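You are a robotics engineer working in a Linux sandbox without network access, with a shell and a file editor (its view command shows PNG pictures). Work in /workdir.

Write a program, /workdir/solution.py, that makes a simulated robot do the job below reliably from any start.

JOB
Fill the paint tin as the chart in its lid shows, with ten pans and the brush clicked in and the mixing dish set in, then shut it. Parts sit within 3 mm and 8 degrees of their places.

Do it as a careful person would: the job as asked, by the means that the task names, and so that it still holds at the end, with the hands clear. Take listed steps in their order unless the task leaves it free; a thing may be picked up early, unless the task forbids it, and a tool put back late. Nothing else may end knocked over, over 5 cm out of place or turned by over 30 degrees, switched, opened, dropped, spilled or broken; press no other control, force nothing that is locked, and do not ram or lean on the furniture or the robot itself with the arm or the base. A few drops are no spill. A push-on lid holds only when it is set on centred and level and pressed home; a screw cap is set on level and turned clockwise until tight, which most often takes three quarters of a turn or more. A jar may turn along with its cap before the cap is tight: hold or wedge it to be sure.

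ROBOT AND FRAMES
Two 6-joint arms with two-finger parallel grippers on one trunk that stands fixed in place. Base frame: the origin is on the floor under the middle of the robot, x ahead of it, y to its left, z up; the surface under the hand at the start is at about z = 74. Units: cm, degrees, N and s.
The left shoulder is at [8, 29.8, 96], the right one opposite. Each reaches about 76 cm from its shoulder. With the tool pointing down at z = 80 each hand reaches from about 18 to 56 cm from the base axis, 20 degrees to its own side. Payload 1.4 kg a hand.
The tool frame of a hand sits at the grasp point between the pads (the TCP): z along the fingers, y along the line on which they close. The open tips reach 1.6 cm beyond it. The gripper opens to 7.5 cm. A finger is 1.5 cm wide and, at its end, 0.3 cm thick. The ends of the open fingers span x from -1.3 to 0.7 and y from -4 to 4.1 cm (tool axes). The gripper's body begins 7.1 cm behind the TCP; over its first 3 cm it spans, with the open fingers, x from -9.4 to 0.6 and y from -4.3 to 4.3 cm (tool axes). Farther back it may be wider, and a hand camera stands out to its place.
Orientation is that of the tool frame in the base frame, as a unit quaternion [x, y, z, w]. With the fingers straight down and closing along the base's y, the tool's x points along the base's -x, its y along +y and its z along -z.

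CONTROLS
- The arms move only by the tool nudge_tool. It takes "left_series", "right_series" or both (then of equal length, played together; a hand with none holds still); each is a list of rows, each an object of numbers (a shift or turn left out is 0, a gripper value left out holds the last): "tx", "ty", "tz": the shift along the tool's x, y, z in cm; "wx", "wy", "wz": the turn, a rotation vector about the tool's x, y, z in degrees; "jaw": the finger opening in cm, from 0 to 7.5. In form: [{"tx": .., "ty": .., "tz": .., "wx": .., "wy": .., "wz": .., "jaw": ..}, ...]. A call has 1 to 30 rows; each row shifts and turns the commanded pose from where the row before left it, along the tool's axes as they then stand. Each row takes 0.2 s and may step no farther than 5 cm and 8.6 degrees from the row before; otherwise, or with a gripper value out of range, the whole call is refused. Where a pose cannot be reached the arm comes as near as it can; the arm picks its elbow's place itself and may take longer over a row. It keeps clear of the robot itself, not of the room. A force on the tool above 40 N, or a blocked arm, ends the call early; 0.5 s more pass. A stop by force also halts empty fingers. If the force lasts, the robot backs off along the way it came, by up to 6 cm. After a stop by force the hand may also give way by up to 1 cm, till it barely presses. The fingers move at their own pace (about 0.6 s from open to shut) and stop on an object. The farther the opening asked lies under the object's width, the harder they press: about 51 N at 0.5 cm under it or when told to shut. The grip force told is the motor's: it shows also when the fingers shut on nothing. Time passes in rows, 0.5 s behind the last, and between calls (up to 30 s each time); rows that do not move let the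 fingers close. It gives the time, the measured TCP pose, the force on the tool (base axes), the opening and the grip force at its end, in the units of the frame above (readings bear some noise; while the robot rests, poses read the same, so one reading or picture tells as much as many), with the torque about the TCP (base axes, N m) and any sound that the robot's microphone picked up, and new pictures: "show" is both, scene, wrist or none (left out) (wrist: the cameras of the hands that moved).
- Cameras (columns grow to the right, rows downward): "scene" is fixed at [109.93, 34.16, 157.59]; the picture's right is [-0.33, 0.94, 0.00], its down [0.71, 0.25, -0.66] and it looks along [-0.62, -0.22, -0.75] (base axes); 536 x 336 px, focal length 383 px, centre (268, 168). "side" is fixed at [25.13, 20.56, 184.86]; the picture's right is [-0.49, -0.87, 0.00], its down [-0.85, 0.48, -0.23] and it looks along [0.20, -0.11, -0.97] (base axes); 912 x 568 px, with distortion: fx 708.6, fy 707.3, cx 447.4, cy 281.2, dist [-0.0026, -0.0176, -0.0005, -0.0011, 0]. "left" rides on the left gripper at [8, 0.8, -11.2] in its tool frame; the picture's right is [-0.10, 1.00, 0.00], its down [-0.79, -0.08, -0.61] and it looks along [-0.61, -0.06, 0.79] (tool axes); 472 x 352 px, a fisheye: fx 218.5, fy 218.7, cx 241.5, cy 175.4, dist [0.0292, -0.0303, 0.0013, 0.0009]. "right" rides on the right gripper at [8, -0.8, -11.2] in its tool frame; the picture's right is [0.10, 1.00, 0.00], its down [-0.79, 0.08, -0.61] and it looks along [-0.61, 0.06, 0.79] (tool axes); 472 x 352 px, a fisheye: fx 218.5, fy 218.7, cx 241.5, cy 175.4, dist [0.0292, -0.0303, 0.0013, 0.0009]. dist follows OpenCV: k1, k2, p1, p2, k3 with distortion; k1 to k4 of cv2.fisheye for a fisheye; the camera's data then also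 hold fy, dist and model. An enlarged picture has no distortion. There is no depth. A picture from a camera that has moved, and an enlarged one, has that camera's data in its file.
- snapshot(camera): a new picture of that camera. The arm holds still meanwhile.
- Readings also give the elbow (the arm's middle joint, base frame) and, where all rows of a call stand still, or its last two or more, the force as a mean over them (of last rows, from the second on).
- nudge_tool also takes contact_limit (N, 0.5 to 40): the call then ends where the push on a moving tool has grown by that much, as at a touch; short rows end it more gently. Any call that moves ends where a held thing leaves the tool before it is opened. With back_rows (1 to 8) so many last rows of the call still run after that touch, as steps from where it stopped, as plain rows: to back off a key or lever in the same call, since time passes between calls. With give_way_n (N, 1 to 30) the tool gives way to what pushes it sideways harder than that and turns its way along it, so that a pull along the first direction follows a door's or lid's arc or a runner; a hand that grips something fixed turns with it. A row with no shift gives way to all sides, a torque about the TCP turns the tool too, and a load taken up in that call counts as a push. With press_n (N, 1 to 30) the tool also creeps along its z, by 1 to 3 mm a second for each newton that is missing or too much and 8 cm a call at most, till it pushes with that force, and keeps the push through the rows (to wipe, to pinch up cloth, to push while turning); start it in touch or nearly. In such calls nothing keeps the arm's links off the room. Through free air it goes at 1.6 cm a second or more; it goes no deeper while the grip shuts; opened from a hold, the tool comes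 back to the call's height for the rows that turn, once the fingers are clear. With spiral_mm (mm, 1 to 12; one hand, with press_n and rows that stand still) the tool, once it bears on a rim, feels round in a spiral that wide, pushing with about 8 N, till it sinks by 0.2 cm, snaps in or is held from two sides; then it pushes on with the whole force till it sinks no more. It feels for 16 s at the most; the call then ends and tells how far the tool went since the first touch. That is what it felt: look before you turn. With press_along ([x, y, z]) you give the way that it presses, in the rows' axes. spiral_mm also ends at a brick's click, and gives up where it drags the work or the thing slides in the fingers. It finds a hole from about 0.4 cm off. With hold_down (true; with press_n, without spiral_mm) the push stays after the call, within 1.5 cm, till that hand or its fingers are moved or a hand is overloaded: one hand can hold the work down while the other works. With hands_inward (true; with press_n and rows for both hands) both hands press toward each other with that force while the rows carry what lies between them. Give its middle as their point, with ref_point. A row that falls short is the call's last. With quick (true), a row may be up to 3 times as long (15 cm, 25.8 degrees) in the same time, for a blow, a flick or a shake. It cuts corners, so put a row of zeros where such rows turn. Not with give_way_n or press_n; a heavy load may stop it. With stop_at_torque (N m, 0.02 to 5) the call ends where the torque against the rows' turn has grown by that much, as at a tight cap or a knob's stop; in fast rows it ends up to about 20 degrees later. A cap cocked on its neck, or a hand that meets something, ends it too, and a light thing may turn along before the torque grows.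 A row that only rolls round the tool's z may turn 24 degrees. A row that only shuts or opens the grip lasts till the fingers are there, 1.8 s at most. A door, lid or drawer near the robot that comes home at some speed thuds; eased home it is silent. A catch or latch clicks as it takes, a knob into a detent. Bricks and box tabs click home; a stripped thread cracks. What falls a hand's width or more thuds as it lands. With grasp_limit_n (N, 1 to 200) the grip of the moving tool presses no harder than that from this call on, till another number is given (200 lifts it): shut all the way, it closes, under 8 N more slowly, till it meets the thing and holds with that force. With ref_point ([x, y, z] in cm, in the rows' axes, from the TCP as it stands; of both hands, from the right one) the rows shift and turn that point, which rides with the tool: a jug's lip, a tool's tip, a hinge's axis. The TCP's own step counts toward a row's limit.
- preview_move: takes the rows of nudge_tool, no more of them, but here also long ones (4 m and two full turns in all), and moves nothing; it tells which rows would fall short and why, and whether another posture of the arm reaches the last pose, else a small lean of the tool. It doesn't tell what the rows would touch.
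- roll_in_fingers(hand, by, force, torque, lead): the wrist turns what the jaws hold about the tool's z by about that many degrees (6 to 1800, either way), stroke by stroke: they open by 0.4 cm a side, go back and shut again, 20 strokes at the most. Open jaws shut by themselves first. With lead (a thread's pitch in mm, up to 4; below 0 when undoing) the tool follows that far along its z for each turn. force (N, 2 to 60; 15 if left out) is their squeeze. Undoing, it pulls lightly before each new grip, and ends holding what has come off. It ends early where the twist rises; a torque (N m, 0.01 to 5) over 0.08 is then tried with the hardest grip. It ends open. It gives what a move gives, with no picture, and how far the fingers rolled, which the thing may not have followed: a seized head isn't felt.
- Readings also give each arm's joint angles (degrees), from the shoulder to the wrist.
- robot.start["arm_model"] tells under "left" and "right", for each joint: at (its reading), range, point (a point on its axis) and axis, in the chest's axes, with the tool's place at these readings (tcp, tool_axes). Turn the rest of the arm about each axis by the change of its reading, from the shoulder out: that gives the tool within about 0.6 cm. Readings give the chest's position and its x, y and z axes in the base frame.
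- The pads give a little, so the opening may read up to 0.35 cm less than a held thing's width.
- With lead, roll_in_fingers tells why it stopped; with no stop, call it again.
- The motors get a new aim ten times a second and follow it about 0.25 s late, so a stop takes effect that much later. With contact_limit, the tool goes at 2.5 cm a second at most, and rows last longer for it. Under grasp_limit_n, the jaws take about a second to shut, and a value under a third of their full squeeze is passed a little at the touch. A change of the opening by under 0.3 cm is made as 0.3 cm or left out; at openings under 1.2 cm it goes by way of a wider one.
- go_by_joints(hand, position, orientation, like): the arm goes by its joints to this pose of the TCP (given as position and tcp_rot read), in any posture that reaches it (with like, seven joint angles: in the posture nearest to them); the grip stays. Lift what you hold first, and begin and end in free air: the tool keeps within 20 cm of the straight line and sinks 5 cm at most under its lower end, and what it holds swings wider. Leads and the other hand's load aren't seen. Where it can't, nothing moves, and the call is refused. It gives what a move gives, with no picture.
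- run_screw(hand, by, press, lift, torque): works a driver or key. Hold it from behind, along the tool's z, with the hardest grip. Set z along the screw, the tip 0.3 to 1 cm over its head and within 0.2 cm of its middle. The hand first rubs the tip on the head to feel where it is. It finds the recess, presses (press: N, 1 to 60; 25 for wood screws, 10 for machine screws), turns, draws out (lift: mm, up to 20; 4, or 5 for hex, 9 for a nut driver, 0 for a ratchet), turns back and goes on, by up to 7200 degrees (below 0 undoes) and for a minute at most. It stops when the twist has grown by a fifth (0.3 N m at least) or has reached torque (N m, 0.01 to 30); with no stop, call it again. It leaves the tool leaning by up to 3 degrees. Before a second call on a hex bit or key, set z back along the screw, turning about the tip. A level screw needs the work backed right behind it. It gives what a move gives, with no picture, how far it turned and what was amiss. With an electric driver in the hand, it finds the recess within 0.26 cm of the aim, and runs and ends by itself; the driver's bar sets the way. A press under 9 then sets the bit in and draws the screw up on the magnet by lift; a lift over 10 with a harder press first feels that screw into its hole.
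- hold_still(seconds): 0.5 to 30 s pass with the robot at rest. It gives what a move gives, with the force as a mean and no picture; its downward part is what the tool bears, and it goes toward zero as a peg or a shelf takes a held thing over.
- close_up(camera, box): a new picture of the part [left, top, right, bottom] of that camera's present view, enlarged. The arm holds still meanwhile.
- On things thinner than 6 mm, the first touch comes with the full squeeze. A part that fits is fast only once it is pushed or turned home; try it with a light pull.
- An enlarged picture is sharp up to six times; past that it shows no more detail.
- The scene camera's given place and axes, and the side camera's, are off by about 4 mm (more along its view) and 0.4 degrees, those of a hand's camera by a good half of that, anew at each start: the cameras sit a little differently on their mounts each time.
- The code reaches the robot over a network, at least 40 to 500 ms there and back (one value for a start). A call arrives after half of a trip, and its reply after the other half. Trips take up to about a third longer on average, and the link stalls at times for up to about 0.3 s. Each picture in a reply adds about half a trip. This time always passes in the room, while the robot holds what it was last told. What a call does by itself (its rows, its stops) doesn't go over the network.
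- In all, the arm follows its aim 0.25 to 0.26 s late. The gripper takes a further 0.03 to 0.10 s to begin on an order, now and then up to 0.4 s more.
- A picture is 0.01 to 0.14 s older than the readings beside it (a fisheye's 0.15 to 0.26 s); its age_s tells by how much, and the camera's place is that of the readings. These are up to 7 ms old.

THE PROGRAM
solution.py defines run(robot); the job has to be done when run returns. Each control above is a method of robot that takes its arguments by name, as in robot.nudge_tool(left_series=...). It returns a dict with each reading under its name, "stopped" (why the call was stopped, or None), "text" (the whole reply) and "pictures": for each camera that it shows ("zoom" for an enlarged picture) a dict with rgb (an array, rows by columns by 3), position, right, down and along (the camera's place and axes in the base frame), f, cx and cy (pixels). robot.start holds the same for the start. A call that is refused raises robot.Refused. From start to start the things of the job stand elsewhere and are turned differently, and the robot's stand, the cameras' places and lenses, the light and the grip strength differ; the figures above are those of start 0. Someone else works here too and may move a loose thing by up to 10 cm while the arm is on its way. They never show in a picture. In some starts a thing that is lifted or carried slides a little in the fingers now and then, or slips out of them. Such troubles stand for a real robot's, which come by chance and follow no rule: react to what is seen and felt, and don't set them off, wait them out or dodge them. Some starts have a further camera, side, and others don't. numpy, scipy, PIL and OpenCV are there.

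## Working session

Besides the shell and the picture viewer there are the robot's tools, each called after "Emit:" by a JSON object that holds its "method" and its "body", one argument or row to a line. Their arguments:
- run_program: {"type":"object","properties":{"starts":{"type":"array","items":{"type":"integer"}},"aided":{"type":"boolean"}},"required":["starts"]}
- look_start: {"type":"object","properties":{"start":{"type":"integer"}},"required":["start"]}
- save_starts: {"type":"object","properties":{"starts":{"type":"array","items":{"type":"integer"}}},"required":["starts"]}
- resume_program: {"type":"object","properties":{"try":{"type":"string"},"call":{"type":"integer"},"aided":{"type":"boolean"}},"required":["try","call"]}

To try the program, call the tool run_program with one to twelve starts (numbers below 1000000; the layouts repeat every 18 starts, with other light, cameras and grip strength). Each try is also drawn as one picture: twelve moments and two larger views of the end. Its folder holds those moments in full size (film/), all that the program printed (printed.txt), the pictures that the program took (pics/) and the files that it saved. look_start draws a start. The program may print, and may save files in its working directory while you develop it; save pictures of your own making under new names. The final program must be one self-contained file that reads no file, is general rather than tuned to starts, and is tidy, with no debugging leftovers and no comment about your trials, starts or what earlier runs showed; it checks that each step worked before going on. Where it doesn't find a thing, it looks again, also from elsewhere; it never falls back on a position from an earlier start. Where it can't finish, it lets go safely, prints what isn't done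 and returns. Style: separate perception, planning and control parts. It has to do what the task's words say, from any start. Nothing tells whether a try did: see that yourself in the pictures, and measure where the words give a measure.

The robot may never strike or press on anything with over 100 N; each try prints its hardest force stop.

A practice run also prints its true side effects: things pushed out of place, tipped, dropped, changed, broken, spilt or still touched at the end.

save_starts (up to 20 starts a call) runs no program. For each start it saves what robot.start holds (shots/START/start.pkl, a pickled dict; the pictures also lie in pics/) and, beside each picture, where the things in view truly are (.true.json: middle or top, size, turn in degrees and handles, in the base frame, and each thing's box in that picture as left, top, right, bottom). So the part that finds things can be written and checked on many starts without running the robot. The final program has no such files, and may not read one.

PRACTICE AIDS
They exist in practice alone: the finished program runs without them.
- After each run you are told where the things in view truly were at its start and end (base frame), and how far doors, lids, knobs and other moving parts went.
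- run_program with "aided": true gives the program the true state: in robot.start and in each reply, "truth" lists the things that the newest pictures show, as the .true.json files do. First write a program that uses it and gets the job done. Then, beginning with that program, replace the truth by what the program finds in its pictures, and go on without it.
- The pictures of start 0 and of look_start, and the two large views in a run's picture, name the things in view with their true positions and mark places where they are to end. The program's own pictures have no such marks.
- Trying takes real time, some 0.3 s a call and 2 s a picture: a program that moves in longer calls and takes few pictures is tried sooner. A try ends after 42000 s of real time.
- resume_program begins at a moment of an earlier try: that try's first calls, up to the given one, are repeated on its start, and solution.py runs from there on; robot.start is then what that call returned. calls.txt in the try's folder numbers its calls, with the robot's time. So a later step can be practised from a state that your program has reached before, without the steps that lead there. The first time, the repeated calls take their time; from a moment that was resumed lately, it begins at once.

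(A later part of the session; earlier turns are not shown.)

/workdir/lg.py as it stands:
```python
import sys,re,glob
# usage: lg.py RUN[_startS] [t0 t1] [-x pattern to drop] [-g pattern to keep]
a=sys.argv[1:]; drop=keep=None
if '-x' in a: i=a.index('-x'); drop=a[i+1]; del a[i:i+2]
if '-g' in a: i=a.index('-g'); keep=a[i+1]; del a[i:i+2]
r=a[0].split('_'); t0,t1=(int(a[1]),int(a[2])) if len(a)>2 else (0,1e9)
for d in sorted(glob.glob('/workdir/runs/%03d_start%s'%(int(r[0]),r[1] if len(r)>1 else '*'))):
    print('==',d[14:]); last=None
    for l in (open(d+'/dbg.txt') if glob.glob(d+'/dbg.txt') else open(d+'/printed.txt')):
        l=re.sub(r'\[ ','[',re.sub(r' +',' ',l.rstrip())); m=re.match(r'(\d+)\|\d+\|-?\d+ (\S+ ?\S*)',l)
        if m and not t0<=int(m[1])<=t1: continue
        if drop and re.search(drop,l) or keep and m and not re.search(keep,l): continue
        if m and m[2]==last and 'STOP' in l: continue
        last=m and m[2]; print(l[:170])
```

```bash
cd /workdir; python3 sm.py 059 | cut -c1-700
```

```text
059_start104 | pur@145 .s pin@227 .ss red@309 .s ora@460 .D.s yel@525 .s bla@589 ..s bro@714 .D.s gre@811 .ss tea@932 .D.s blu@1100 ..D.s dis@1196 .D.s bru@1564 .sssssssD.sss open@1581 [drag@1586] lid=83.90 standing@1657R down@1679 down@1703p | The tin is filled and shut.
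059_start105 | pur@114 .s pin@160 .s red@244 ...s ora@373 .D.sp yel@432 .s bla@492 .s bro@632 ..D.s gre@708 .s tea@816 .D.s blu@898 .ss dis@949 .s bru@1014 .s?! [1524 CHECK (black blue brown dish green orange pink purple red te] [1528 CHECK (black blue brown dish green orange pink purple red te] [1532 CHECK (black blue brown dish green orange pink purple red te] [1555 FILLED (purple is not in its place pink is not in its place ] [3381 FORCE] [drag@3414 None] yel@3483 ..s [5148 FORCE] [5244 FORCE] [5302 FORCE] blu@5422 ...F..F.F.sp bru@5844 .....ss [5855 FILLED (purple is not in its place pink is not in its place ] pur@5990 ...D.s red@7934 ......D.sss [8021 FORCE] [8102 FORCE] [9513 FORCE] di
059_start106 | pur@172 .sss pin@279 .D.s red@338 .s [412 FORCE] ora@483 .FD.s yel@526 .s bla@570 .s bro@635 .s gre@694 .s tea@833 .D.s blu@898 .s dis@955 .s bru@1019 .s?! bru@1297 ..ssBpBpBpB! bru@1427 .ssssB open@1444 [drag@1447] lid=91.40 standing@1522 down@1555 down@1575p | The tin is filled and shut.
059_start107 | pur@78 .s pin@132 .s red@194 .ss ora@309 .D.s yel@363 .s bla@415 .s bro@557 .D.s gre@607 .s tea@724 .D..s blu@784 .s! blu@846 .s dis@918 ..s bru@1021 ..sss?! bru@1390 .....ssss open@1401 [drag@1403] lid=97.60 standing@1469 down@1487 down@1503p | The tin is filled and shut.
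059_start108 | [73 MISSING (green) ([ 0.99 -0.14 -0.  ] 68.45)] yel@163 .s ora@320 .D.sp red@382 .s pin@460 .s pur@554 .s blu@643 ..s tea@724 .s gre@890 ..s bro@1006 .D.s bla@1085 .s dis@1189 .D.s bru@1356 ..sss?! bru@1889 .......sp open@1902 lid=99.40 standing@1953 down@1974 down@2000p | The tin is filled and shut.
059_start110 | yel@108 .sp ora@213 .sp red@278 .sp pin@326 .s pur@371 .s blu@445 .sp tea@535 .ssp gre@643 .D.s bro@691 .s bla@752 .s dis@791 .s bru@856 .s?! bru@1384 .........sssp open@1390 lid=97.80 standing@1422R down@1440 down@1457p | The tin is filled and shut.
059_start111 | pur@197 .sssss pin@255 .s red@319 .s ora@478 .D.s yel@543 ..s bla@625 .sp bro@750 .D.s gre@807 .s tea@933 .D.s blu@989 .s dis@1047 .s bru@1122 .s?! bru@1282 ...s open@1294 lid=96.30 standing@1340 down@1359 [1373 FORCE] down@1379pF | The tin is filled and shut.
059_start112 | [74 MISSING (teal) ([ 1.   -0.07 -0.  ] 69.29)] pur@148 .s pin@213 .s red@284 .s ora@481 .D.ss yel@537 .s bla@598 .s bro@723 .D.s gre@832 .ss [871 FORCE] tea@991 .F.D.s blu@1069 .s dis@1217 ..D.s bru@1379 .sss?! bru@1752 ...sssssp open@1766 lid=83.70 standing@1800 down@1820 down@1841p | The tin is filled and shut.
059_start113 | pur@127 .sp pin@276 .sssss red@330 .s ora@381 .s yel@435 .s bla@496 .sp bro@588 .sss gre@645 .s tea@776 ..D.s blu@862 .s dis@916 .s bru@1047 .sss?! bru@1434 ......ssssp open@1443 [drag@1447] lid=95.30 standing@1499 down@1517 down@1538p | The tin is filled and shut.
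059_start114 | yel@118 .sp ora@216 .D.s red@264 .s pin@321 .s pur@362 .s blu@414 .s tea@513 .ss gre@585 .s bro@647 .s bla@712 .s dis@778 .s bru@991 .sssp! [1446 FILLED (brush is not in its place) ()] bru@1722 ............R..sss open@1731 lid=88.10 standing@1761R down@1780 down@1802p | The tin is filled and shut.
059_start116 | [72 MISSING (dish brush) ([1. 0. 0.] 74.66)] ora@203 .D.sp red@251 .s yel@344 .sp pin@497 ..sssp pur@570 .s tea@707 .D.s gre@837 .D.sp blu@935 .sBp bro@1079 .D.sp bla@1172 .sp dis@1540 ....D.sssssssD.s [1614 FORCE] [1689 FORCE] [1693 FORCE] bru@1861 ..FFF...D.s?! [2136 FILLED (brush is not in its place) ()] bru@2312 ......s open@2325 [drag@2329] [drag@2374] lid=89.30 standing@2443 down@2463 down@2483p | The tin is filled and shut.
059_start127 | yel@310 .sp ora@405 .sp red@504 .D.s pin@565 .s pur@627 .s blu@709 .sp tea@834 .sRp gre@929 .sp bro@975 .s bla@1028 .s [1046 FORCE] dis@1103 .F.s bru@1307 .sssp! bru@1415 .ss open@1429 [drag@1433] lid=98.70 standing@1497R down@1517 down@1537p | The tin is filled and shut.
```

```bash
cd /workdir && wc -l src/*.py && python3 lg.py 59_105 1010 1560 -x 'spot' | cut -c1-220 | head -150
```

```text
   216 src/a_geom.py
   141 src/b_edges.py
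   252 src/c_shapes.py
   103 src/d_find.py
   338 src/e_parts.py
   100 src/f_refit.py
   122 src/g_scene.py
   123 src/h_kin.py
   219 src/i_grasp.py
   115 src/j_lid.py
   205 src/m_arm.py
   100 src/n_hand.py
   136 src/p_survey.py
   389 src/q_parts.py
   143 src/r_lid.py
   139 src/w_run.py
    41 src/x0.py
     8 src/x1.py
    45 src/x2.py
    51 src/x4.py
    52 src/x5.py
  3038 total
== 059_start105
1014|670|221 see tin (1.00 329 [0.04 -0.09 0.14 0.08 0.01 -0.34] [0.48])
1014|671|222 seated brush (0.94 [-0.01 0.73 0.08 -0.61 -0. -0.09])
1014|671|222 DONE brush False False
1014|671|222 PART brush 1 brush [48.4 9.5 76.32]
1017|674|223 hover brush ((brush 0.94) (red 0.94) (yellow 0.94) (blue 0.86) (orange 0.83) (green 0.81) (teal 0.78) (pink 0.72) (blank 1.00)) [-0.09 1.35 -1.42 3.96 1.05 0
1017|675|224 see tin (1.00 328 [-0.09 0.18 0.01 0.1 -0.24 0.22] [0.51])
1017|675|224 plan 0.11 4 0 0.90 True
1021|677|225 aim (0.92 2.33 [48.49 8.61 75.55])
1024|679|226 aim (0.96 0.33 [48.51 8.62 75.59])
1027|682|227 astride (0.93 [0.5 -0.27 1.11] 0.54 [-6.2 2.8 4.8])
1033|686|228 aim (0.95 0.48 [48.51 8.66 75.6 ])
1037|689|229 astride (0.96 [0.36 -0.33 1.07] 0.49 [-5.5 3.7 4.6])
1042|693|230 aim (0.95 0.94 [48.49 8.67 75.6 ])
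1046|696|231 astride (0.96 [0.55 -0.42 1.09] 0.83 [-6.9 2.5 5.1])
1052|700|232 aim (0.96 0.60 [48.53 8.64 75.57])
1055|703|233 astride (0.94 [0.43 -0.39 1.06] 0.73 [-6.8 3.5 5.5])
1061|707|234 aim (0.95 0.89 [48.5 8.65 75.59])
1065|710|235 astride (0.95 [0.5 -0.44 1.08] 0.93 [-3. 2.1 5.8])
1071|714|235 PART brush 2 brush [48.44 8.14 74.91]
1079|717|236 hover brush ((dish 0.94) (brush 1.00) (black 0.99) (brown 0.93) (purple 0.92) (green 0.86) (pink 0.84) (red 0.79)) [-0.06 -0.71 1.2 -2.82 -0.01 -0.23]
1079|718|237 see tin (1.00 367 [-0.1 -0.01 -0.18 -0.55 0.52 0.01] [0.43])
1079|718|237 plan 0.34 -3 0 0.90 True
1083|720|238 aim (0.99 0.33 [48.43 8.92 75.88])
1086|722|239 aim (0.93 0.31 [48.46 8.93 75.87])
1089|725|240 astride (0.86 [0.27 -0.12 0.7 ] 0.14 [-6.8 3.2 5.5])
1095|729|241 aim (0.89 0.49 [48.44 8.98 75.81])
1099|732|242 astride (0.86 [0.13 -0.14 0.58] 0.43 [-3.6 1.7 4.6])
1104|736|243 aim (0.89 0.82 [48.43 9.02 75.79])
1108|739|244 astride (0.88 [0.09 -0.26 0.57] 0.72 [-4.5 1.4 4.9])
1114|743|245 aim (0.88 0.57 [48.44 8.99 75.79])
1118|746|246 astride (0.89 [0.11 -0.19 0.6 ] 0.59 [-6.3 1.7 5.5])
1123|750|247 aim (0.89 0.90 [48.48 8.99 75.79])
1127|753|248 astride (0.90 [0.07 -0.27 0.57] 0.76 [-5.3 1.7 5.8])
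1134|757|248 PART brush 3 brush [48.5 8.94 76.06]
1141|760|249 hover brush ((brush 0.95) (blue 0.99) (yellow 0.97) (orange 0.91) (teal 0.90) (red 0.89) (green 0.81) (pink 0.75)) [0.17 0.89 -1.49 4.14 -0.02 -0.14]
1141|761|250 see tin (1.00 331 [0.22 -0.15 0.05 0.58 -0.27 -0.37] [0.48])
1141|761|250 plan 2.32 11 0 0.90 True
1145|764|251 hover brush ((brush 0.95) (orange 0.79) (blue 0.76) (green 0.76) (red 0.75) (teal 0.72) (pink 0.67)) [-0.19 -0.3 0.92 -2.92 0.02 0.11]
1145|765|252 see tin (1.00 308 [-0.09 0.14 0.02 0.34 -0.2 0.22] [0.17])
1145|765|252 plan 2.26 11 0 0.90 True
1149|767|253 aim (0.94 0.23 [48.43 8.44 75.33])
1152|769|254 aim (0.76 0.60 [48.45 8.33 75.26])
1156|772|255 astride (0.79 [0.4 -0.11 1.3 ] 0.51 [-7.4 3.3 6. ])
1162|776|256 aim (0.87 0.12 [48.41 8.15 75.12])
1165|779|257 astride (0.83 [0.51 -0.49 1.26] 1.02 [-6.9 2.8 5.9])
1171|783|258 aim (0.87 0.72 [48.46 8.36 75.32])
1174|786|259 astride (0.89 [0.45 -0.44 1.22] 0.89 [-6.3 3. 5.9])
1180|790|260 aim (0.85 0.63 [48.48 8.38 75.32])
1184|793|261 astride (0.85 [0.42 -0.43 1.23] 0.84 [-5.7 1.4 5.9])
1189|797|262 aim (0.79 0.71 [48.45 8.35 75.3 ])
1193|800|263 astride (0.85 [0.32 -0.95 0.72] 3.29 [-6.6 3.9 5.9])
1200|804|263 PART brush 4 brush [48.52 8.4 75.47]
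1207|807|264 hover brush ((dish 1.00) (brush 0.98) (black 1.00) (brown 0.99) (pink 0.98) (purple 0.98) (teal 0.82) (green 0.81) (red 0.73)) [0.06 -0.61 0.56 -1.29 0.01 0.
1207|808|265 see tin (1.00 380 [-0.2 -0.02 -0.13 -1.02 0.72 0.05] [0.48])
1207|808|265 plan 2.72 -3 4 0.90 True
1211|810|266 aim (0.88 0.67 [48.56 8.98 75.88])
1214|812|267 aim (0.87 0.28 [48.55 8.97 75.89])
1217|815|268 astride (0.86 [0.25 -0.04 0.57] 0.19 [-4.8 2.1 5.8])
1223|819|269 aim (0.88 0.65 [48.51 8.97 75.87])
1227|822|270 astride (0.87 [0.19 -0.25 0.59] 0.68 [-2.7 1. 5.3])
1232|826|271 aim (0.88 0.62 [48.51 8.95 75.88])
1236|829|272 astride (0.88 [0.16 -0.21 0.58] 0.54 [-4.3 1.6 4.7])
1242|833|273 aim (0.87 1.02 [48.56 8.98 75.85])
1247|837|274 astride (0.84 [0.01 -0.28 0.24] 1.00 [-2.4 1.4 5.5])
1250|839|274 closing 1.40 [48.52 9.17 77.13]
1253|841|274 closing 1.40 [48.52 9.13 77.12]
1254|842|274 closing 1.40 [48.52 9.12 77.13]
1254|842|274 rise -0.07
1255|843|274 gripped 1.36 57.70
1255|844|275 see tin (1.00 321 [0.33 -0.06 -0.04 -0. -0.1 -0.38] [0.42])
1257|846|276 see tin (1.00 321 [-0.01 0.06 0.22 0.21 -0.08 -0.02] [0.42])
1257|846|276 pull 0.22 0.00
1261|848|276 RISE 2.37
1265|853|277 see tin (1.00 327 [-1.43 -0.82 2.55 -0.74 7.05 -0.35] [0.41])
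1268|856|278 see tin (1.00 290 [-1.75 -1.58 0.41 -2.74 7.12 -1.3 ] [0.42])
1270|859|279 see tin (1.00 296 [-1.75 -1.19 0.96 -1.89 6.52 -1.43] [0.48])
1273|862|280 see tin None
1279|865|281 see tin None
1287|869|282 clutter 1.80 [47.66 -3.18 75.2 ]
1290|872|283 clutter 1.88 [42.69 -3.7 75.2 ]
1292|875|284 clutter 1.85 [45.44 -5.93 75.2 ]
1295|878|285 clutter 1.82 [43.22 -8.68 75.2 ]
1297|881|286 clutter 1.92 [40.47 -6.45 75.2 ]
1304|884|287 clutter 1.84 [49.22 29.67 75.2 ]
1306|887|288 clutter 1.90 [51.18 34.9 75.2 ]
1309|890|289 clutter 1.89 [48.43 37.12 75.2 ]
1322|895|289 set down [47.16 -2.32 76.14] [-8.6 4.7 3.4]
1324|897|289 heard: pop, pop
1327|899|289 PART brush 5 brush [47.16 -2.32 76.14]
1338|904|290 hover brush ((brush 0.98) (purple 0.85) (pink 0.82) (black 0.76) (brown 0.76) (red 0.68) (orange 0.64) (green 0.57)) [0.11 0.29 0.3 1.95 1.61 -1.76]
1338|904|290 plan 35.58 25 20 0.90 True
1342|907|291 hover brush ((purple 0.88) (pink 0.78) (brown 0.74) (black 0.73) (red 0.66) (green 0.60) (orange 0.57)) [0.09 0.22 -0.09 0.45 0. 0.62]
1342|907|291 plan 28.48 25 20 0.90 True
1346|909|292 aim (0.76 0.47 [46.89 -2.88 76.4 ])
1349|911|293 aim (0.78 0.22 [46.91 -2.81 76.37])
1353|914|294 astride (0.62 [0.23 0.15 0.33] 0.43 [-4.6 -1.4 3.8])
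1357|916|294 closing 1.44 [47.57 -2.24 78.18]
1359|918|294 closing 1.13 [47.53 -2.18 77.89]
1360|919|294 closing 0.00 [47.56 -2.01 78.05]
1360|919|294 rise 0.34
1361|920|294 gripped 0.00 0.10
1367|923|294 PART brush 6 brush [46.83 -2.76 76.34]
1369|926|295 hover brush ((purple 0.85) (brown 0.81) (pink 0.80) (black 0.75) (green 0.72) (red 0.62) (orange 0.59)) [0.03 -0.14 0.08 0.33 0. -0.21]
1369|926|295 plan 12.88 18 -16 0.90 True
1375|929|296 hover brush ((brush 0.99) (black 0.92) (pink 0.77) (purple 0.76) (brown 0.72) (green 0.61)) [-0.05 -0.4 0.22 -1.41 -0. -1.01]
1375|929|296 plan 22.31 18 16 0.90 True
1380|932|297 hover brush ((brush 1.00) (purple 0.84) (brown 0.81) (black 0.76) (pink 0.75) (green 0.68) (red 0.62) (orange 0.56) (teal 0.56)) [-0.19 0.47 -0.13 1.49 0. 0.
1380|932|297 plan 16.45 25 -28 0.90 True
1387|935|298 hover brush ((brush 0.97) (black 0.79) (purple 0.74) (brown 0.69) (pink 0.59) (green 0.55)) [0.26 -0.32 0.31 0.7 -0.02 -1.58]
1387|935|298 plan 33.50 18 -16 0.90 True
1392|937|299 aim (0.97 0.58 [46.93 -2.43 76.62])
1394|939|300 aim (0.96 0.48 [46.93 -2.41 76.6 ])
1398|942|301 astride (0.84 [0.17 0.13 -0.07] 0.73 [-4.3 -4.2 5.3])
1401|944|301 closing 1.48 [46.67 -1.5 77.96]
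1403|946|301 closing 1.21 [46.59 -1.41 77.88]
1405|947|301 closing 0.00 [46.98 -1.14 78.33]
1405|947|301 rise 0.45
1406|948|301 gripped 0.00 44.60
1411|951|301 PART brush 7 brush [46.88 -2.36 76.81]
1413|954|302 hover brush ((brush 1.00) (black 0.83) (brown 0.82) (pink 0.80) (green 0.74) (purple 0.73) (red 0.71) (teal 0.57)) [-0.25 -0.02 -0.12 -2.03 -0.01 0.4 ]
1413|954|302 plan 26.25 25 24 0.90 True
1418|957|303 hover brush ((purple 0.92) (pink 0.80) (black 0.74) (brown 0.72) (red 0.65) (orange 0.65) (green 0.56)) [0. 0.38 -0.34 1.33 0. 1.29]
1418|957|303 plan 34.22 25 20 0.90 True
1423|959|304 aim (0.79 0.29 [47.2 -2.75 76.44])
1426|961|305 aim (0.73 0.49 [47.18 -2.77 76.41])
1429|964|306 astride (0.69 [0.26 0.25 0.35] 0.84 [-4.9 -2.9 3.7])
1433|966|306 closing 1.48 [47.61 -2.19 77.92]
1436|968|306 closing 1.17 [47.69 -2.05 77.82]
1442|969|306 closing 0.82 [47.78 -1.97 77.89]
1442|969|306 rise 0.16
1443|970|306 gripped 0.00 43.00
1448|973|306 PART brush 8 brush [47. -2.78 76.34]
1452|976|307 hover brush ((dish 0.89) (brush 0.99) (purple 0.75) (black 0.73) (pink 0.67) (brown 0.67) (green 0.57)) [0.08 -0.61 0.31 -2.17 0.01 -1.05]
1452|976|307 plan 39.28 25 -24 0.90 True
1457|978|308 aim (0.90 1.37 [46.96 -2.48 76.63])
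1462|981|309 aim (0.86 0.35 [47.04 -2.44 76.65])
1466|984|310 astride (0.71 [0.19 0.11 0.06] 0.66 [-2.2 -1.2 6.1])
1469|986|310 closing 1.48 [46.6 -1.62 78.17]
1471|988|310 closing 1.17 [46.51 -1.54 78.13]
1473|989|310 closing 0.00 [46.64 -1.4 78.16]
1473|989|310 rise 0.24
1474|990|310 gripped 0.00 0.00
1476|991|310 STOP nudge_tool None (right hand out of reach, approached as far as the arm can: row 1 (row 1: the arm can't take that pose from thi) [40. 42. 0. 102. 2. 97.
1479|993|310 RISE 2.07
1481|995|310 PART brush 9 brush [47.1 -2.16 76.65]
1496|1001|311 hover brush ((brush 0.92) (blue 0.88) (teal 0.87) (yellow 0.84) (green 0.83) (red 0.78) (orange 0.76) (pink 0.71) (brown 0.68) (blank 1.00)) [-0.82 1.46 -1.
1496|1001|311 plan 53.65 25 -4 0.90 True
1502|1004|312 hover brush ((brush 0.82) (orange 0.85) (green 0.76) (pink 0.75) (red 0.75) (teal 0.74) (brown 0.60) (purple 0.55) (blank 1.00) (blank 0.73)) [0.18 -0.86 1.
1502|1004|312 plan 28.79 -18 20 0.90 False
```

```bash
cd /workdir && cat src/q_parts.py
```

```text
# =============================================================================
# Control: taking a part, seating it, putting it down
# =============================================================================

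# Heights over the seat at which a pan meets the ribs, the brush meets its clips, and the brush rests in them.
ON_RIBS, AT_CLIPS, IN_CLIPS = 0.35, 0.3, 0.05
BRUSH_OVER_REST = 0.47

# Degrees about the tin's axes; a dish that is turned by more has an end or a side on a rib.
DISH_ASKEW = np.array([1.4, 2.4, 2.0])


def best_hand(hands, scene, part):
    return min(hands, key=lambda hand: plan_grasp(hand.kin, scene, within_reach(hand.kin, scene, part))[0])


def hover_over(hand, scene, part):
    """Look at a part from above its best grasp. Gives the part, the grasp and whether it is direct; or None."""
    cost, grasp, _ = plan_grasp(hand.kin, scene, within_reach(hand.kin, scene, part))
    for _ in range(4):
        scene.forget(part)
        if not np.isfinite(cost):
            break
        planned = within_reach(hand.kin, scene, part).pose @ grasp.tool
        if not hand.go(shift(z=HOVER) @ planned, scene.fence, jaw=grasp.opening):
            scene.failures.append(planned)
        view = hand.zoom(part.position, 4.0 + part.half[1])
        seen = [other for other in find_parts(view, part.position) if other.apart(part.position) < 9.0]
        scene.absorb(seen)
        same = [other for other in seen if other.name == part.name
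                or (part.name == "blank" or other.name == "blank" and not part.upright)
                and other.apart(part.position) < 2.5]
        found = min(same, key=lambda other: other.apart(part.position), default=None) or refit_lying(view, part)
        dbg('hover', part.name, [(p.name, p.share) for p in seen], found and step_between(part.pose, found.pose))
        if found is None or not same and part.half is PAN_HALF and paint_names(view, found.pose) != [part.name]:
            scene.failures.append(planned)
            break
        part = found
        scene.forget(part)
        scene.loose.append(part)
        if scene.on_tin(part.position, 4.0):
            see_tin(hand, scene)
        cost, grasp, onward = plan_grasp(hand.kin, scene, within_reach(hand.kin, scene, part), near=hand.tool)
        dbg('plan', cost, grasp.tilt, grasp.lean, grasp.width, onward)
        gap = step_between(hand.tool, shift(z=HOVER) @ part.pose @ grasp.tool)
        if np.isfinite(hand.kin.strain(part.pose @ grasp.tool)) and length(gap[:3]) < 4.0 and length(gap[3:]) < 16.0:
            return part, grasp, onward
    return None


def approach(hand, part, grasp):
    """Bring the open fingers round a part. Gives the part as last seen; None if they do not get there."""
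    hand.land(shift(z=1.2) @ part.pose @ grasp.tool, 1.5, jaw=grasp.opening)
    for looks in range(5):
        part = refit_lying(hand.zoom(part.position, 1.8 + part.half[1]), part)
        dbg('take', part and (part.share, grasp.miss(part, hand.tool), step_between(part.pose @ grasp.tool, hand.tool)))
        if part is None or grasp.miss(part, hand.tool) < 1.1 + 0.25 * looks:
            return part
        if looks > 1 and grasp.miss(part, hand.tool) > 3.5:
            break
        for landings in range(7):
            if not hand.land(part.pose @ grasp.tool, 1.8) or grasp.miss(part, hand.tool) < 0.8 + 0.1 * landings:
                break
    return None


def close_on_brush(hand, grasp):
    """Shut the fingers by steps while they bear on the brush's rest, so that a leaning hand sinks as they close.

    Gives the height of the brush's axis, as this touch tells it.
    """
    for jaw in (grasp.width + 0.6, grasp.width + 0.3):
        hand.grip(jaw)
        hand.feel_down(1.0)
        dbg('closing', hand.jaw, hand.tool[:3, 3])
    hand.grip(0.0, grasp_limit_n=5)
    dbg('closing', hand.jaw, hand.tool[:3, 3])
    return apply(hand.tool, finger_points(grasp.width, (0.0,)))[:, 2].min() + BRUSH_OVER_REST


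def approach_brush(hand, part, grasp):
    """Lower the fingers astride the brush onto what it lies on, and close them lightly. Gives the brush, or None."""
    def zoom():
        return hand.zoom(part.position, 1.5 + part.half[1])

    def miss():
        return grasp.miss(part, hand.sunk_to(part.pose @ grasp.tool))

    def height():
        return (hand.tool - part.pose @ grasp.tool)[2, 3]

    for looks in range(6):
        for _ in range(4 if looks else 1):
            if not hand.aim(part.pose @ grasp.tool, 1.3 if looks else 2.0, jaw=grasp.opening):
                return None
            if miss() < 0.5 + 0.1 * looks:
                break
        part = refit_lying(zoom(), part)
        dbg('aim', part and (part.share, miss(), part.position))
        if part is None:
            return None
        if looks and miss() < 0.7 + 0.1 * looks:
            hand.sink(height())
            hand.feel_down(2.0)
            view = zoom()
            part = refit_lying(view, part)
            dbg('astride', part and (part.share, (hand.tool - part.pose @ grasp.tool)[:3, 3], miss(), hand.force))
            if part is None:
                return None
            if height() < 0.4 and miss() < 2.0:
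                rise = np.clip(close_on_brush(hand, grasp) - part.position[2], -0.7, 0.5)
                dbg('rise', rise)
                return refit_brush_at_height(view, part.slid(view.position, rise)) or part
            hand.relax()
            hand.sink(-1.5)
    return None


def lifts_tin(hand, scene, held):
    """Pull lightly at a part that is held in the tin. If the tin comes along, it is set back."""
    def height():
        see_tin(hand, scene, held)
        return np.array([hand.tool[2, 3], apply(inverse(scene.tin), hand.tool[:3, 3])[2]])

    before = height()
    hand.sink(-1.6)
    risen, freed = height() - before
    dbg('pull', risen, freed)
    if risen < 0.7 or freed > 0.25 * risen:
        return False
    hand.feel_down(6.0)
    return True


def take(hand, scene, part, grasp):
    """Close the fingers on a part and lift it. Gives the part in the tool's frame, or None."""
    part, held = (approach_brush if part.name == "brush" else approach)(hand, part, grasp), None
    if part is not None:
        tool = hand.tool
        hand.grip(0.0, grasp_limit_n=FULL_GRIP)
        held = in_fingers(part, hand.tool if part.name == "brush" else tool)
        dbg('gripped', hand.jaw, hand.squeeze)
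        if not grasp.width - 0.45 < hand.jaw < grasp.opening - 0.4:
            held = None
        elif scene.on_tin(part.position, 0.0) and lifts_tin(hand, scene, held):
            held = None
            if scene.in_seat(part):
                scene.seat(part.name)
        if held is None:
            hand.grip(grasp.opening)
    hand.sink(-1.0)
    hand.rise(HOVER - 1.0)
    return held


def see_held(hand, held, anew=False):
    """The held part as it now sits in the fingers; None if it is not to be made out."""
    view = hand.zoom(apply(hand.tool, held.position), 1.2 + held.half[1])
    part = refit_held(view, held.at(hand.tool @ held.pose), anew)
    dbg('held', part and (part.share, step_between(hand.tool @ held.pose, part.pose)))
    return part and part.at(inverse(hand.tool) @ part.pose)


def seat_error(scene, seat, held, tool):
    """How far a held part is from its seat, along the tin's axes; the worse of its two ends."""
    ends = np.array([[0, 1, 0], [0, -1, 0]]) * min(held.half[1], 2.0)
    errors = apply(inverse(scene.tin) @ tool @ held.pose, ends) - apply(seat, ends)
    if held.name == "brush":
        errors *= [0.9, 0.7, 1.0]
    return np.abs(errors[:, :2]).max(), errors[:, 2].mean()


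def dodge_after(scene, seat, held, tool, dodge):
    """How far along its row to aim a pan beside its seat: the more, the oftener it lands on its neighbour."""
    x, _, z = apply(inverse(scene.tin) @ tool, held.position) - seat[:3, 3]
    return np.clip(dodge - 0.07 * np.sign(x), -0.2, 0.2) if held.name in scene.chart and z > 0.85 else dodge / 2


def line_up(hand, scene, seat, held, anew):
    """Hover so that lowering the shoulder alone brings the held part onto a seat.

    Gives the part as it was last seen in the fingers, and whether it is lined up.
    """
    entry = shift(z=AT_CLIPS if held.name == "brush" else ON_RIBS) @ seat

    def miss():
        return seat_error(scene, entry, held, hand.sunk_to(scene.tin @ entry @ inverse(held.pose)))[0]

    for landings in range(22):
        if not hand.aim(scene.tin @ entry @ inverse(held.pose), 1.2 if landings else 1.6) or hand.clicked:
            break
        allowed = 0.05 + 0.004 * landings
        dbg('line up', miss())
        if landings % 7 == 0 or miss() < allowed:
            held = see_held(hand, held, anew and landings == 0) if hand.holding else None
            if held is None or not see_tin(hand, scene, held):
                break
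            if miss() < allowed + 0.015:
                return held, True
    return held, False


def press_home(hand, scene, point, most):
    """Push into the tin ever harder, until a click is heard."""
    for force in range(6, most + 1, 5):
        if hand.clicked or not hand.press(-scene.tin[:3, 2], apply(hand.tool, point), force):
            break
        dbg('press', force, hand.force, hand.clicked)


def hover_over_seat(hand, scene, held):
    """Bring a held part over its seat, wherever the tin has got to. Gives the seat, or None."""
    for moves in range(4):
        cost, seat = plan_seat(hand.kin, scene, held.name, inverse(held.pose))
        above = shift(z=HOVER - 1.0) @ scene.tin @ seat @ inverse(held.pose)
        gap = step_between(hand.tool, above)
        if not np.isfinite(cost) or not hand.holding:
            break
        if moves and length(gap[:3]) < 3.5 and length(gap[3:]) < 16.0:
            return seat
        hand.go(above, scene.fence)
        if not see_tin(hand, scene, held):
            hand.go(look_out(hand, scene.tin[:3, 3]), scene.fence)
            if not see_tin(hand, scene, held):
                break
    return None


def sink_to_seat(hand, scene, seat, held, allowed):
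    """Lower a lined-up part. Gives the part in the fingers, and whether it seems to have found its way in."""
    hand.sink(seat_error(scene, seat, held, hand.tool)[1] + (0.7 if held.name == "brush" else 0.3))
    see_tin(hand, scene, held)
    aside, height = seat_error(scene, seat, held, hand.tool)
    if held.name == "brush" and height < 0.48:
        dbg('on clips', aside, height)
        resting = held.at(hand.tool @ held.pose).slid((hand.tool @ hand.mount)[:3, 3], IN_CLIPS - height)
        held = held.at(inverse(hand.tool) @ resting.pose)
        aside, height = seat_error(scene, seat, held, hand.tool)
    dbg('sunk', aside, height, hand.force, hand.clicked)
    return held, aside < allowed and height < 0.3 or aside < 0.1 and (held.name != "dish" or height < 0.4)


def seat_part(hand, scene, held):
    """Bring a held part into its seat and let go. Gives whether it clicked; None if it is not in."""
    seat = hover_over_seat(hand, scene, held)
    hand.clicked, dodge = False, 0.0
    for attempt in range(7):
        if seat is None:
            break
        held, lined_up = line_up(hand, scene, shift(x=dodge) @ seat, held, attempt % 3 == 2)
        if held is None:
            break
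        held, entered = sink_to_seat(hand, scene, seat, held, 0.16 + 0.03 * attempt) if lined_up else (held, False)
        if entered:
            press_home(hand, scene, held.position, 6 if held.name == "dish" else 26)
        elif not hand.clicked:
            dodge = dodge_after(scene, seat, held, hand.tool, dodge) if lined_up else dodge
            dbg('dodge', dodge)
            hand.relax()
            hand.clicked = lifts_tin(hand, scene, held)
        if entered or hand.clicked:
            hand.let_go(0.45 if held.name == "brush" else 0.6)
            return hand.clicked
        if not lined_up:
            seat = hover_over_seat(hand, scene, held) if attempt < 2 else None
    return None


def see_seated(hand, scene, name):
    """How a part that is seen in its seat is shifted and turned from it; None if it is not seen there."""
    seat = scene.tin @ scene.seats[name]
    part = Part(name, seat @ shift(z=0.08))
    part = refit_seated(hand.zoom(part.position, 1.8 + part.half[1]), part)
    error = None if part is None else step_between(seat, part.pose)
    dbg('seated', name, part and (part.share, error))
    near = error is not None and np.abs(error[:2]).max() < (0.8 if name == "dish" else 0.45) and abs(error[5]) < 7.0
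    return error if near else None


def poke(hands, scene, point, see, tolerance):
    """Press on a point of the tin with the shut fingertips. see(hand) measures the tin anew.

    Gives whether a click was heard.
    """
    index, poses = plan_poke([hand.kin for hand in hands], scene, [[point + UP * HOVER, point]])
    hand = hands[index]
    hand.go(scene.tin @ poses[0], scene.fence, jaw=0.0)
    hand.clicked = False
    seen_from_above = see(hand)
    for _ in range(10):
        if not hand.aim(scene.tin @ poses[1], 0.9) or not (see(hand) or seen_from_above):
            break
        miss = length((inverse(scene.tin) @ hand.sunk_to(scene.tin @ poses[1]) - poses[1])[:2, 3])
        dbg('poke', miss)
        if miss < tolerance:
            hand.feel_down(2.5)
            press_home(hand, scene, [0, 0, TIP_Z], 41)
            hand.relax()
            break
    hand.rise(HOVER)
    return hand.clicked


def click_in(hands, scene, name):
    """Press from above on a part that lies in its seat, until it clicks. Gives whether it did."""
    part = Part(name, scene.seats[name])
    for offset in (-0.9, -2.4, 0.6) if name == "brush" else (0.0, 0.0):
        point = apply(part.pose, [0, offset, 0]) + UP * (part.half[2] + 0.15)
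        if poke(hands, scene, point, lambda hand: see_tin(hand, scene), 0.2 if name == "brush" else 0.3):
            return True
    return False


def settle(hands, hand, scene, name, clicked):
    """See to a part that was let go in its seat: it counts as seated, or else as loose where it lies.

    The dish does not click; it is in if it lies level and square, and so on none of its ribs.
    """
    error = see_seated(hand, scene, name) if see_tin(hand, scene) else None
    place = scene.tin @ shift(z=ON_RIBS) @ scene.seats[name]
    if name != "dish":
        home = clicked or error is not None and click_in(hands, scene, name)
    elif error is not None:
        scene.misses[name] += 1
        home = np.all(np.abs(error[3:]) < DISH_ASKEW * (0.9 + 0.1 * scene.misses[name]))
    else:
        home = not search_near(hand, scene, name, place[:3, 3]) or scene.in_seat(scene.get(name))
    dbg('DONE', name, error is not None, home)
    if home:
        scene.seat(name)
        scene.clicked.add(name)
    elif scene.get(name) is None:
        scene.lost_at[name] = place[:3, 3]
        scene.loose.append(Part(name, scene.tin @ shift(z=ON_RIBS) @ scene.seats[name]))


def set_down(hand, scene, held, holds):
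    """Put a held part down on a bare place from where it can be taken better."""
    seen = []
    for lie, hold in plan_set_downs(hand.kin, [hand.kin, hand.partner.kin], scene, held.name, holds):
        beside = [shift(z=HOVER) @ lie @ hold @ shift(-1.5, side * held.half[1]) for side in (-1.2, 1.2)]
        hand.go(hand.kin.drawn_in(min(beside, key=hand.kin.strain), EASY_BEND), scene.fence)
        view = hand.look()
        cover_solid(view, apply(hand.tool, held.corners), 0.4)
        seen.append((clutter(view, held.at(lie)), lie, hold))
        dbg('clutter', seen[-1][0], lie[:3, 3])
        if seen[-1][0] < 0.3 or not hand.holding:
            break
    _, lie, hold = min(seen, key=lambda option: option[0])
    hand.go(shift(z=HOVER) @ lie @ hold, scene.fence)
    if not hand.holding:
        return
    hand.land(shift(z=-3.0) @ hand.command, 1.2)
    hand.feel_down(5.0)
    place = hand.tool @ inverse(hold)
    dbg('set down', place[:3, 3], hand.force)
    hand.let_go(1.6)
    scene.loose.append(held.at(place))


def place_part(hands, scene, part, name):
    """One attempt to bring the part that is wanted, or one that may be it, to its seat or nearer to it."""
    hand = best_hand(hands, scene, part)
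    plan = hover_over(hand, scene, part)
    if plan is None:
        search_near(hand, scene, part.name, part.position)
        return
    part, grasp, direct = plan
    if part.name not in (name, "blank"):
        return
    held = take(hand, scene, part, grasp)
    if held is None:
        scene.failures.append(part.pose @ grasp.tool)
        return
    scene.forget(part)
    scene.searches[part.name] = 0
    if part.name == "brush" and scene.rest is None:
        scene.rest = part.position
    clicked = seat_part(hand, scene, held) if direct else None
    if clicked is not None:
        settle(hands, hand, scene, part.name, clicked)
        return
    scene.misses[hand.kin, part.name] += direct
    if hand.holding:
        hand.rise(2.0)
        set_down(hand, scene, held, [inverse(held.pose)] if part.upright else righting_holds(grasp))
    if scene.get(part.name) is None:
        scene.lost_at[part.name] = hand.tool[:3, 3]
        search_near(hand, scene, part.name, hand.tool[:3, 3])
```

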